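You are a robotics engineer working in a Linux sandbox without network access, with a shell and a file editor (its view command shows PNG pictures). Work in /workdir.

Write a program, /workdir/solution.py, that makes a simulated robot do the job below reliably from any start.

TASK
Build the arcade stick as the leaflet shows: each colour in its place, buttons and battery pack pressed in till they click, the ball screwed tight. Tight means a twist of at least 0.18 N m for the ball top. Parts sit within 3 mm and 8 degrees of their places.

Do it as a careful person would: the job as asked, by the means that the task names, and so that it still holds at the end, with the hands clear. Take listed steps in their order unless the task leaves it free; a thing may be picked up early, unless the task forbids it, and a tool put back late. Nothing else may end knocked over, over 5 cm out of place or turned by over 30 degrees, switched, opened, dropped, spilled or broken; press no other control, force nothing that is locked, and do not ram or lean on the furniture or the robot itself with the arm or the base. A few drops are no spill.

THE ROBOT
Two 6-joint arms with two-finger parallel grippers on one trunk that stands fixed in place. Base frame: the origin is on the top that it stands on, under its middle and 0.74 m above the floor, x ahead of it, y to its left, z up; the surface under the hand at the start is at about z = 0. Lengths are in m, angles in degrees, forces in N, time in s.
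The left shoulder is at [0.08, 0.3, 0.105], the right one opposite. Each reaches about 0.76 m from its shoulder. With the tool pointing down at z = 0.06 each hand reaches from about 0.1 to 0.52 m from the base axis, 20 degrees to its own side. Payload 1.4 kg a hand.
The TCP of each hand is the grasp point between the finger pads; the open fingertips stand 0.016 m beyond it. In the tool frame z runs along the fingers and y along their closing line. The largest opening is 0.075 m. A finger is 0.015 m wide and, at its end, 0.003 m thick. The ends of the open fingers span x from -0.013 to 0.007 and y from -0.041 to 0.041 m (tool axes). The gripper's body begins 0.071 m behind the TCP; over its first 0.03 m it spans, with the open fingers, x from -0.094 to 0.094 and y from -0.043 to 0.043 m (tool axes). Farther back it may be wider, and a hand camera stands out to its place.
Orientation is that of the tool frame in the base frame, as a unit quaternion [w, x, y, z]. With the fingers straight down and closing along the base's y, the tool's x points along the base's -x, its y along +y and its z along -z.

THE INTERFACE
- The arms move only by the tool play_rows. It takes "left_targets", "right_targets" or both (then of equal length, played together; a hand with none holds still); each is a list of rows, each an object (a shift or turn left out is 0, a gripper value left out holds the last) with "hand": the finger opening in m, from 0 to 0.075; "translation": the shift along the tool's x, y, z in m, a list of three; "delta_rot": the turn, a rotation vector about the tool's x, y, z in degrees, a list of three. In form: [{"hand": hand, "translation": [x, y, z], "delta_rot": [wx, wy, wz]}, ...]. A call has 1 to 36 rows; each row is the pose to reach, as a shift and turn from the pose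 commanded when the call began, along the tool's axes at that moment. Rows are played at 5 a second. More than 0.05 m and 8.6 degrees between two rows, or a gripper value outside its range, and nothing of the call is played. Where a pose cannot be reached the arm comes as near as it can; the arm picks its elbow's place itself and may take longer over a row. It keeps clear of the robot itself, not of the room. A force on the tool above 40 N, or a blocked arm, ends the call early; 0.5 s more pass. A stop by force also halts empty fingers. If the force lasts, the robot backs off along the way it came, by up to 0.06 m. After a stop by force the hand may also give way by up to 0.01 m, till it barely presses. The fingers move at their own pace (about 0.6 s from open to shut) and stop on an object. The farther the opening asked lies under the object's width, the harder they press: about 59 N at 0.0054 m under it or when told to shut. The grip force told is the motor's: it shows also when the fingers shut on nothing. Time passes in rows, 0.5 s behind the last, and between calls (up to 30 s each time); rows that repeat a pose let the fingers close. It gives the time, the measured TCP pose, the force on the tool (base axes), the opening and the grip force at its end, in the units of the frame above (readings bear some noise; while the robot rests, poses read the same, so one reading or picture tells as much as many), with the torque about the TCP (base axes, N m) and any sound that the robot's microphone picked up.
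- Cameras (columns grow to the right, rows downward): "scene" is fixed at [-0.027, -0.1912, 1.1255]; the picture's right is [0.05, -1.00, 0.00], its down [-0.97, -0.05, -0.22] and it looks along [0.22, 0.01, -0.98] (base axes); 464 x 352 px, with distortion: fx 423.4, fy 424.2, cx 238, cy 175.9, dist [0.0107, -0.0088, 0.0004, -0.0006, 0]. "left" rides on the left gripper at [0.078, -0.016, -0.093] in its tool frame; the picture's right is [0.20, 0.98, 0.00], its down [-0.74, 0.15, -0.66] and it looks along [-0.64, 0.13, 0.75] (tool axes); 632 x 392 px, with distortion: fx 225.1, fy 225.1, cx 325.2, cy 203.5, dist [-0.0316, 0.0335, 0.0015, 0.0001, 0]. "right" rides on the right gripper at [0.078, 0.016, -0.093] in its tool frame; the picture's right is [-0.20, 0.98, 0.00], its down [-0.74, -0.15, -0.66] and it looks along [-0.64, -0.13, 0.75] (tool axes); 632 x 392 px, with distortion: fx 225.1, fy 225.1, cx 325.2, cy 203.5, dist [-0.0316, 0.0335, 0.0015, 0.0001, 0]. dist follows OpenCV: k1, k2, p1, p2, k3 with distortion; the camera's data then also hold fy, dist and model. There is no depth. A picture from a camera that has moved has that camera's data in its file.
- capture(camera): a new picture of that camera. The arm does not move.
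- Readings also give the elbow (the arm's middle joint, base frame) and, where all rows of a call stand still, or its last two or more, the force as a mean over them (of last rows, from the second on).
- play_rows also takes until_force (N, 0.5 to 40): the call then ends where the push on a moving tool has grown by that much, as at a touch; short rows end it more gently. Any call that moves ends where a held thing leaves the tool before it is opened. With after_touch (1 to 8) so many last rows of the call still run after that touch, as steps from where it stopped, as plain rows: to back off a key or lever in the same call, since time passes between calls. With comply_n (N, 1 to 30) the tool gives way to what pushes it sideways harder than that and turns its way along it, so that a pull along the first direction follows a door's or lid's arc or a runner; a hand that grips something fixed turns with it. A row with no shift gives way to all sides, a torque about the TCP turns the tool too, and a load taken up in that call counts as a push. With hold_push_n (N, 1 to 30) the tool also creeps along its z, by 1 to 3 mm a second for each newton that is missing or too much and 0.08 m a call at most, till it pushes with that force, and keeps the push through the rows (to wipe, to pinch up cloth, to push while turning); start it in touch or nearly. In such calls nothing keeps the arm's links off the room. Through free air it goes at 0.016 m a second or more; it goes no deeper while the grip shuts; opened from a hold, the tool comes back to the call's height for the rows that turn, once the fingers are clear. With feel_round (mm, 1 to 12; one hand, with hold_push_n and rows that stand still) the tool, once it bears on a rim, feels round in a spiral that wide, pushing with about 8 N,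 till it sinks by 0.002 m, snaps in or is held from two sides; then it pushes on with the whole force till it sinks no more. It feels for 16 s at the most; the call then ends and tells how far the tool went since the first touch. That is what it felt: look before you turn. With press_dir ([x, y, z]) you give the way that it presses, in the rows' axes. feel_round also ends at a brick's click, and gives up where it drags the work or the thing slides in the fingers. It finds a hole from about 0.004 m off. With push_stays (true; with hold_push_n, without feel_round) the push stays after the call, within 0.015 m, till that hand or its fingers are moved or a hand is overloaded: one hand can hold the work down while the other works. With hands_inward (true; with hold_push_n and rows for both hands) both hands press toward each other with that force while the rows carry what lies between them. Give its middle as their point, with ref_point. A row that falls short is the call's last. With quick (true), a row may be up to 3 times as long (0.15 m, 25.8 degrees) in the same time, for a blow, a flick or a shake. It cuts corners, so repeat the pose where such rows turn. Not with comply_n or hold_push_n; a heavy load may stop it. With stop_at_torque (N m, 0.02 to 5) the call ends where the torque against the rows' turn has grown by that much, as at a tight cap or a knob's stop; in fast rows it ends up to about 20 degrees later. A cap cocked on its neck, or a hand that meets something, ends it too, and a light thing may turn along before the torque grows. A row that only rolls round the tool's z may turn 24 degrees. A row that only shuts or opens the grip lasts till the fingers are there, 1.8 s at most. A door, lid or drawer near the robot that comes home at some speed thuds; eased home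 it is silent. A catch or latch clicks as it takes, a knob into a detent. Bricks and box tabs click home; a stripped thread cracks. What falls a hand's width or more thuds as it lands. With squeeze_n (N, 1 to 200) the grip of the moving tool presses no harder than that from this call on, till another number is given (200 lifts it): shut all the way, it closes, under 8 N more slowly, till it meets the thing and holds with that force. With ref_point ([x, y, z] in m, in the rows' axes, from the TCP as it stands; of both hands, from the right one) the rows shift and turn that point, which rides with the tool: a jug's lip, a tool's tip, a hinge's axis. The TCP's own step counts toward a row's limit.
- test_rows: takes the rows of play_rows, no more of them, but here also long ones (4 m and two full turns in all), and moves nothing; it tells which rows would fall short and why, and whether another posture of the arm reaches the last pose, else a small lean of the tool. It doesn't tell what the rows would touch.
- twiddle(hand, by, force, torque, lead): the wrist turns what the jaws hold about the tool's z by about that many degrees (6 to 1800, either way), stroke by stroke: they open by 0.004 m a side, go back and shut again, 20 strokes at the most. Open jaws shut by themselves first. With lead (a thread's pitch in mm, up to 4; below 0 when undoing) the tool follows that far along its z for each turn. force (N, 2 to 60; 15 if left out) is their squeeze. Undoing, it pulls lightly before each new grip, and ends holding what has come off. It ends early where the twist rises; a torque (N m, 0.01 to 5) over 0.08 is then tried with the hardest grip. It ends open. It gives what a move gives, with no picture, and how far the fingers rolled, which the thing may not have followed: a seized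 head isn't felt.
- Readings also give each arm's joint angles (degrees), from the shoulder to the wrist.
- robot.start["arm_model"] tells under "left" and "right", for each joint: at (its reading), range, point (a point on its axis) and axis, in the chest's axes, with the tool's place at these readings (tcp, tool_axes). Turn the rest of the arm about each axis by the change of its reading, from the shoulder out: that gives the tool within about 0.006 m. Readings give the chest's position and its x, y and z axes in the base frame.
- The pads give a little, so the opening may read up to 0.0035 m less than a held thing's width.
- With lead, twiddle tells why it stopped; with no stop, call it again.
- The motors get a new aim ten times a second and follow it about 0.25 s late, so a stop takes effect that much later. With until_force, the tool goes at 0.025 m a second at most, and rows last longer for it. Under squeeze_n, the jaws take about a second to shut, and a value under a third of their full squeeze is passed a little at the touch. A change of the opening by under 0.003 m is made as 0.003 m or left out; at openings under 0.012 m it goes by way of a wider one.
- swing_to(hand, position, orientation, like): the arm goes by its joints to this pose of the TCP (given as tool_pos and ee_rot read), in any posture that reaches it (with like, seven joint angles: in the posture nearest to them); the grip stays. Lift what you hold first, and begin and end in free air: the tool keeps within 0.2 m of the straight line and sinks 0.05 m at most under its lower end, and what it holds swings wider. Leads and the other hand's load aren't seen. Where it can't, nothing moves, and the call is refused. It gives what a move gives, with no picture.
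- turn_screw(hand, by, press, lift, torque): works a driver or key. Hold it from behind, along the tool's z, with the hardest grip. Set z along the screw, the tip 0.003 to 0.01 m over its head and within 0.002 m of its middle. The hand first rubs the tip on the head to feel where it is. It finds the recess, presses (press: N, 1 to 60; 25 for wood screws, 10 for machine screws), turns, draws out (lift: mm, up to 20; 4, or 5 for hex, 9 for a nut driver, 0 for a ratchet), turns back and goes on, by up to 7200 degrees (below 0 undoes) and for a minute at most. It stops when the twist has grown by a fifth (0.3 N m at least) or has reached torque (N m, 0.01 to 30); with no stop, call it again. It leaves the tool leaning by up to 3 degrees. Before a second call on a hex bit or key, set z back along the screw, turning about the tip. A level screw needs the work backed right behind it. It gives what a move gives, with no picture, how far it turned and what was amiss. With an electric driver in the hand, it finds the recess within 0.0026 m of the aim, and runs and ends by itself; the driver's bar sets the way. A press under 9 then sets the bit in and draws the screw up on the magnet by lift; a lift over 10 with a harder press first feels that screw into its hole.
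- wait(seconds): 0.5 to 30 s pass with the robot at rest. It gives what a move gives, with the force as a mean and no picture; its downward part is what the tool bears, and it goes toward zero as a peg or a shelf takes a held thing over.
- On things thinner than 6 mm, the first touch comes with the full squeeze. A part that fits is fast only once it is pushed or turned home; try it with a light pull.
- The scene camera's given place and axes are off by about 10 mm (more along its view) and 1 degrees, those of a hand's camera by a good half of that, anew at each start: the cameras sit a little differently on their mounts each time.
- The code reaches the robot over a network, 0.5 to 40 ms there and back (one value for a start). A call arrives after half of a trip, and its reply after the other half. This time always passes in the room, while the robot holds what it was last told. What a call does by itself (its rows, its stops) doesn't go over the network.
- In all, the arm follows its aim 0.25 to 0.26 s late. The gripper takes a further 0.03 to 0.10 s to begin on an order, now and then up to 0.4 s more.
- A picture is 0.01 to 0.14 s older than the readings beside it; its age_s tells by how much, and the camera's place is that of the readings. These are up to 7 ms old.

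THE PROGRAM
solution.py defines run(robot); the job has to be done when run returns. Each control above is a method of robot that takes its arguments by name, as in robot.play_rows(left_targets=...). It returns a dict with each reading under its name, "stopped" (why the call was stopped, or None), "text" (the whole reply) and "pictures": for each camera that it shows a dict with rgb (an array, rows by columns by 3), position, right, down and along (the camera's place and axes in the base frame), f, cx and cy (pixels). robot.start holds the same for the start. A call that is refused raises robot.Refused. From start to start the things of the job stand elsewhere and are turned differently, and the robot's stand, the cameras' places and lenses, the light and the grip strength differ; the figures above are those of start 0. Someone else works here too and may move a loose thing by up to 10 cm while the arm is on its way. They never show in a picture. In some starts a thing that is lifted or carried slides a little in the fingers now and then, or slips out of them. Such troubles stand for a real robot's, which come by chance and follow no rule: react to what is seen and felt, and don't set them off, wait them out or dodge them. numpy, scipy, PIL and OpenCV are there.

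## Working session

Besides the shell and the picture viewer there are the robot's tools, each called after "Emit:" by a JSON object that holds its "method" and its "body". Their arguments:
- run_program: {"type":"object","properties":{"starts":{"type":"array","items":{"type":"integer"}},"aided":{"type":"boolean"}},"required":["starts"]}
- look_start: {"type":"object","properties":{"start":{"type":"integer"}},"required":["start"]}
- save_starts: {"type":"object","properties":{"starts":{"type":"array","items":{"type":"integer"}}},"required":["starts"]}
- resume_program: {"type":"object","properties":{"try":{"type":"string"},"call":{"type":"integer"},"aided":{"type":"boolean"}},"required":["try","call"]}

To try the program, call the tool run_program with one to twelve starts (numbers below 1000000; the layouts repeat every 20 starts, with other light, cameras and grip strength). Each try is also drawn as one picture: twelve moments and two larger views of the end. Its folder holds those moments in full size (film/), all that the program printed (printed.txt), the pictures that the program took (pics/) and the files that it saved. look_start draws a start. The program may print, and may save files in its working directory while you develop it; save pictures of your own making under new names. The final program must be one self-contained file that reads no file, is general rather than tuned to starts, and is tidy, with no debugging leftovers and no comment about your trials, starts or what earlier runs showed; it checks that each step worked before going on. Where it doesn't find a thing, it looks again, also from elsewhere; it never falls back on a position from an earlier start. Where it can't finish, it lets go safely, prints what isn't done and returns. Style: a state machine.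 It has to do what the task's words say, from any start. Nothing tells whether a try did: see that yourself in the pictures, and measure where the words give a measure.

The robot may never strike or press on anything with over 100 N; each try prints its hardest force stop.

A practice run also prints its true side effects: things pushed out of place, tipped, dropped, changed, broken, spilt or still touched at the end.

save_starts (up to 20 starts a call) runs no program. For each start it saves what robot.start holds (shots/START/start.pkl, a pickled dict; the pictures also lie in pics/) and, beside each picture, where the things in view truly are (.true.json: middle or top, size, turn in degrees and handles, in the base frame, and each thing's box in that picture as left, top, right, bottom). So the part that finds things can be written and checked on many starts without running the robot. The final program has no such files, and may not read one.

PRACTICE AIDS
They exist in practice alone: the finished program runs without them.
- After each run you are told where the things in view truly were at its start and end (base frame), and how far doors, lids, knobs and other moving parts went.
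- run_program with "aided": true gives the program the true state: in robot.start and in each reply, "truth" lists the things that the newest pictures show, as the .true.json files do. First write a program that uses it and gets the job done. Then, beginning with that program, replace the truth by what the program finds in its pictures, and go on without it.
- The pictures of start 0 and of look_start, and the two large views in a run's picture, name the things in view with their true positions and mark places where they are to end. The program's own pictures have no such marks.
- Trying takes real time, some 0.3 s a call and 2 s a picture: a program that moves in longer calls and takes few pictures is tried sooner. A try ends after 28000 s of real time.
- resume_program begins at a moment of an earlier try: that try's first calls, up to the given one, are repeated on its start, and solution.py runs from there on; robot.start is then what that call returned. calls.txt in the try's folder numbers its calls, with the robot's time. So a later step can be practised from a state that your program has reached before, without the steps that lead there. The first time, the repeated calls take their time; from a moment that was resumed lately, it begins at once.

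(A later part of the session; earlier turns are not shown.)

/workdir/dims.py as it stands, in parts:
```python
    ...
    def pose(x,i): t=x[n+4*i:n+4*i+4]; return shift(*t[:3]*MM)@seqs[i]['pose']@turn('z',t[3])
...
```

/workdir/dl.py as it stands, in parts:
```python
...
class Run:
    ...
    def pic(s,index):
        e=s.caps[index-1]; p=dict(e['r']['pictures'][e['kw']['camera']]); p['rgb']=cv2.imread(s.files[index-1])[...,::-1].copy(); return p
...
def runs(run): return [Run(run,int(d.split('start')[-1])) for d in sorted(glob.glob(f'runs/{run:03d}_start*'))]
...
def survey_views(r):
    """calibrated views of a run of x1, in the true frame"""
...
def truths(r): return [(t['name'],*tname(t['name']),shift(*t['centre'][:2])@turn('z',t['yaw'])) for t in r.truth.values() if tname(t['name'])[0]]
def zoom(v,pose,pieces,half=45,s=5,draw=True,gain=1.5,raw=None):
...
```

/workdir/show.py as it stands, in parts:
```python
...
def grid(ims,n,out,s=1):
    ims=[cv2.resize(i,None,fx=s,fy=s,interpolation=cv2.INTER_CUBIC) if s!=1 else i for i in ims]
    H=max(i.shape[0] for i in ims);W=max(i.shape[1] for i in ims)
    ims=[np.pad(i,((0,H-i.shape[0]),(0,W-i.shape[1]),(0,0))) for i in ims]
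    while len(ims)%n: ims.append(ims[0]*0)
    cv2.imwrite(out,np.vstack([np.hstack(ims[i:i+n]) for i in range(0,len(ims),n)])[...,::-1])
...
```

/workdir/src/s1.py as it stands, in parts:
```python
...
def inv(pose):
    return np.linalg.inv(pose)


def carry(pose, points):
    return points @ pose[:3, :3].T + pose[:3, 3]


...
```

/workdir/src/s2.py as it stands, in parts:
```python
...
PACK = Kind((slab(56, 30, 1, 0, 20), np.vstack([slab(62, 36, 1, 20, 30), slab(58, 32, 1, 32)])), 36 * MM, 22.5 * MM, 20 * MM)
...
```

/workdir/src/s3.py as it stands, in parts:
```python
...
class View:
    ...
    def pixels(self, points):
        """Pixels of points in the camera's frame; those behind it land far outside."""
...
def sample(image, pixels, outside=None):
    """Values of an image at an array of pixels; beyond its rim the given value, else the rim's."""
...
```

View /workdir/v/a.png

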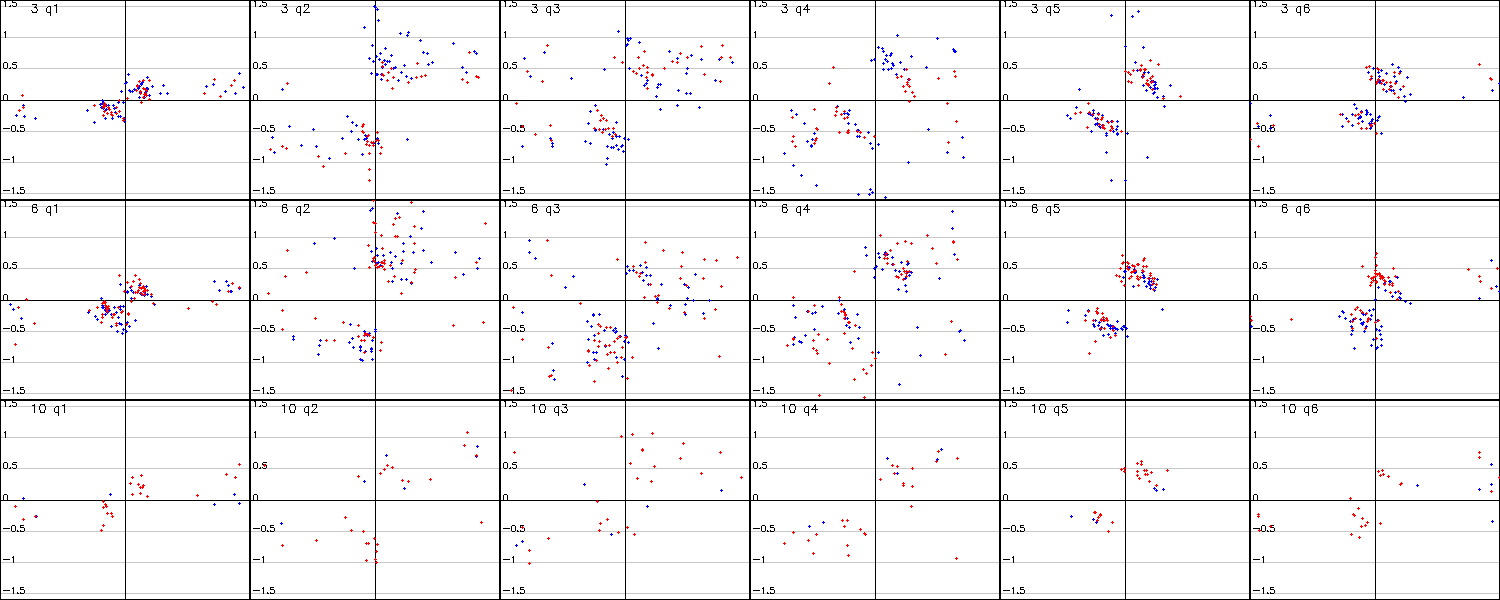

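```bash
cd /workdir; python - <<'E'
from dl import *
for st in (3,6):
    r=Run(11,st); t=0
    for e in r.L:
        if e['call']=='twiddle' and st==3 and e['n']==281: print(e['r']['text'])
        if 'r' in e and 'time_s' in e['r'] and e['n']>(276 if st==3 else 314): print(st,e['n'],e['call'],e['r']['time_s'],e['r'].get('left_joint angles'),e['r'].get('left_tool_pos'),[(t['name'][:5],t['centre'],t['yaw'],t['tilt']) for t in e['r'].get('truth') or [] if t['name'] in('ball top','lever sleeve')])
E
grep -n twiddle runs/011_start6/calls.txt | cut -c1-300
```

```text
3 277 play_rows 354.6 [43.6, 3.2, 0.0, 105.7, 71.2, 87.8, 87.7] [0.231, 0.068, 0.1074] [('lever', [0.228, 0.069, 0.065], 37.0, 0), ('ball ', [0.23, 0.065, 0.105], 64.0, 3)]
3 278 play_rows 355.6 [43.6, 3.2, 0.0, 106.5, 70.6, 87.8, 87.7] [0.2302, 0.0687, 0.1042] [('lever', [0.228, 0.069, 0.065], 37.0, 0), ('ball ', [0.229, 0.065, 0.102], 64.0, 3)]
3 279 play_rows 356.5 [43.6, 3.2, 0.0, 106.6, 70.6, 87.8, 87.7] [0.2294, 0.0687, 0.1036] [('lever', [0.228, 0.069, 0.065], 37.0, 0), ('ball ', [0.229, 0.066, 0.102], 64.0, 3)]
time_s: 415.7
left_tool_pos: [0.2262, 0.0698, 0.0809]
left_ee_rot: [0.019, 1.0, 0.017, -0.017]
left_ft_force: [0.3, -1.3, 0.8]
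left_mean force: [0.38, -0.47, -0.11]
left_wrist_torque: [-0.03, 0.02, 0.02]
left_opening: 0.075
left_finger_force: 0.0
left_joint angles: [60.5, -2.2, 0.0, 116.5, 64.8, 87.3, -117.5]
left_elbow: [0.0651, 0.2911, 0.3691]
right_tool_pos: [0.2033, -0.2986, 0.242]
right_ee_rot: [0.344, -0.006, 0.939, 0.002]
right_ft_force: [0.3, -0.2, -0.2]
right_mean force: [-0.06, 0.1, 0.16]
right_wrist_torque: [0.0, 0.01, -0.03]
right_opening: 0.0273
right_finger_force: 0.0
right_joint angles: [0.4, -45.7, 0.0, 108.7, 76.8, 89.8, -0.2]
right_elbow: [-0.1091, -0.301, 0.289]
chest position: [-0.0001, 0.0, 0.105]
chest axes: [[1.0, 0.0, 0.0], [0.0, 1.0, 0.0], [0.0, 0.0, 1.0]]
fingers rolled: 202.0
strokes: 4
3 281 twiddle 415.7 [60.5, -2.2, 0.0, 116.5, 64.8, 87.3, -117.5] [0.2262, 0.0698, 0.0809] [('lever', [0.227, 0.069, 0.065], 37.0, 0), ('ball ', [0.227, 0.069, 0.096], -137.0, 0)]
3 283 twiddle 492.1 [61.1, -1.6, 0.0, 119.5, 60.5, 87.8, -113.0] [0.2258, 0.0704, 0.066] [('lever', [0.227, 0.069, 0.065], 40.0, 0), ('ball ', [0.227, 0.069, 0.096], -137.0, 0)]
3 285 twiddle 565.8 [62.1, 2.1, 0.0, 115.5, 60.5, 87.6, -88.9] [0.2246, 0.0683, 0.0662] [('lever', [0.228, 0.069, 0.065], 18.0, 0), ('ball ', [0.227, 0.069, 0.096], -139.0, 0)]
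3 287 swing_to 566.6 [62.0, 2.2, 0.0, 115.5, 60.5, 87.7, -88.9] [0.225, 0.0686, 0.0662] [('lever', [0.228, 0.069, 0.065], 18.0, 0), ('ball ', [0.227, 0.069, 0.096], -139.0, 0)]
3 289 play_rows 567.6 [62.0, 2.2, 0.0, 115.5, 60.6, 87.7, -88.8] [0.2247, 0.0686, 0.0663] [('lever', [0.228, 0.069, 0.065], 18.0, 0), ('ball ', [0.227, 0.069, 0.096], -139.0, 0)]
3 290 play_rows 568.8 [62.0, 2.2, 0.0, 115.5, 60.6, 87.7, -88.9] [0.2249, 0.0685, 0.0664] [('lever', [0.228, 0.069, 0.065], 18.0, 0), ('ball ', [0.227, 0.069, 0.096], -139.0, 0)]
6 315 play_rows 394.4 [41.5, 16.1, 0.0, 90.1, 76.3, 87.1, 106.9] [0.287, 0.0317, 0.1094] [('lever', [0.282, 0.026, 0.065], 103.0, 0), ('ball ', [0.283, 0.024, 0.108], -46.0, 2)]
6 316 play_rows 395.4 [41.5, 16.1, 0.0, 91.3, 75.5, 87.1, 106.9] [0.2853, 0.0332, 0.1041] [('lever', [0.282, 0.026, 0.065], 103.0, 0), ('ball ', [0.281, 0.026, 0.103], -46.0, 2)]
6 317 play_rows 396.3 [41.5, 16.1, 0.0, 92.3, 74.1, 87.1, 106.9] [0.2866, 0.0323, 0.0997] [('lever', [0.282, 0.026, 0.065], 103.0, 0), ('ball ', [0.283, 0.025, 0.099], -46.0, 2)]
6 319 twiddle 464.5 [54.7, 13.9, 0.0, 100.2, 67.6, 86.0, -117.6] [0.281, 0.0343, 0.0728] [('lever', [0.282, 0.026, 0.065], 103.0, 0), ('ball ', [0.282, 0.025, 0.097], 106.0, 0)]
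6 321 twiddle 541.2 [56.1, 16.4, 0.0, 99.2, 65.8, 86.3, -99.3] [0.278, 0.0333, 0.0639] [('lever', [0.282, 0.026, 0.065], 76.0, 0), ('ball ', [0.282, 0.026, 0.097], 107.0, 0)]
6 323 twiddle 612.2 [55.4, 12.9, 0.0, 104.2, 63.5, 86.1, -117.8] [0.2769, 0.0341, 0.0613] [('lever', [0.282, 0.026, 0.065], 76.0, 0), ('ball ', [0.282, 0.026, 0.097], 107.0, 0)]
6 325 swing_to 613.0 [55.5, 12.9, 0.0, 104.2, 63.5, 86.1, -117.7] [0.2765, 0.0338, 0.0613] [('lever', [0.282, 0.026, 0.065], 76.0, 0), ('ball ', [0.282, 0.026, 0.097], 107.0, 0)]
6 327 play_rows 613.9 [55.4, 12.9, 0.0, 104.2, 63.5, 86.1, -117.7] [0.2767, 0.034, 0.0614] [('lever', [0.282, 0.026, 0.065], 76.0, 0), ('ball ', [0.282, 0.026, 0.097], 107.0, 0)]
6 328 play_rows 615.1 [55.4, 12.9, 0.0, 104.2, 63.5, 86.1, -117.6] [0.2769, 0.0341, 0.0614] [('lever', [0.282, 0.026, 0.065], 76.0, 0), ('ball ', [0.282, 0.026, 0.097], 107.0, 0)]
319:319 464.5 s twiddle
321:321 541.2 s twiddle
323:323 612.2 s twiddle
```

```bash
cd /workdir; python - <<'E'
from dl import *
C=[]
for r in runs(9):
    V,case=survey_views(r); t=[t for t in truths(r) if t[2] is PACK][0]
    for v in V:
        P=inv(v.pose)@t[3]; px=v.pixels(carry(P,np.vstack(PACK.pieces)))
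        if (sample(v.hidden,px,1)==0).all():
            d=np.linalg.norm(P[:3,3]); el=np.degrees(np.arcsin(v.pose[2,3]/d)); C.append((d,el,v,P,r))
C=[c for c in C if c[0]<.33 and c[1]<58]; C.sort(key=lambda c:c[0]); print([(round(c[0],2),round(c[1])) for c in C[:12]])
grid([zoom(c[2],c[3],PACK.pieces,half=48,s=4,draw=False,gain=2.2,raw=c[4].pic(c[2].e['index'])['rgb']) for c in C[:12]],4,'v/a.png')
E
```

```text
[(np.float64(0.29), 53), (np.float64(0.29), 55), (np.float64(0.29), 52), (np.float64(0.32), 54), (np.float64(0.33), 47)]
```

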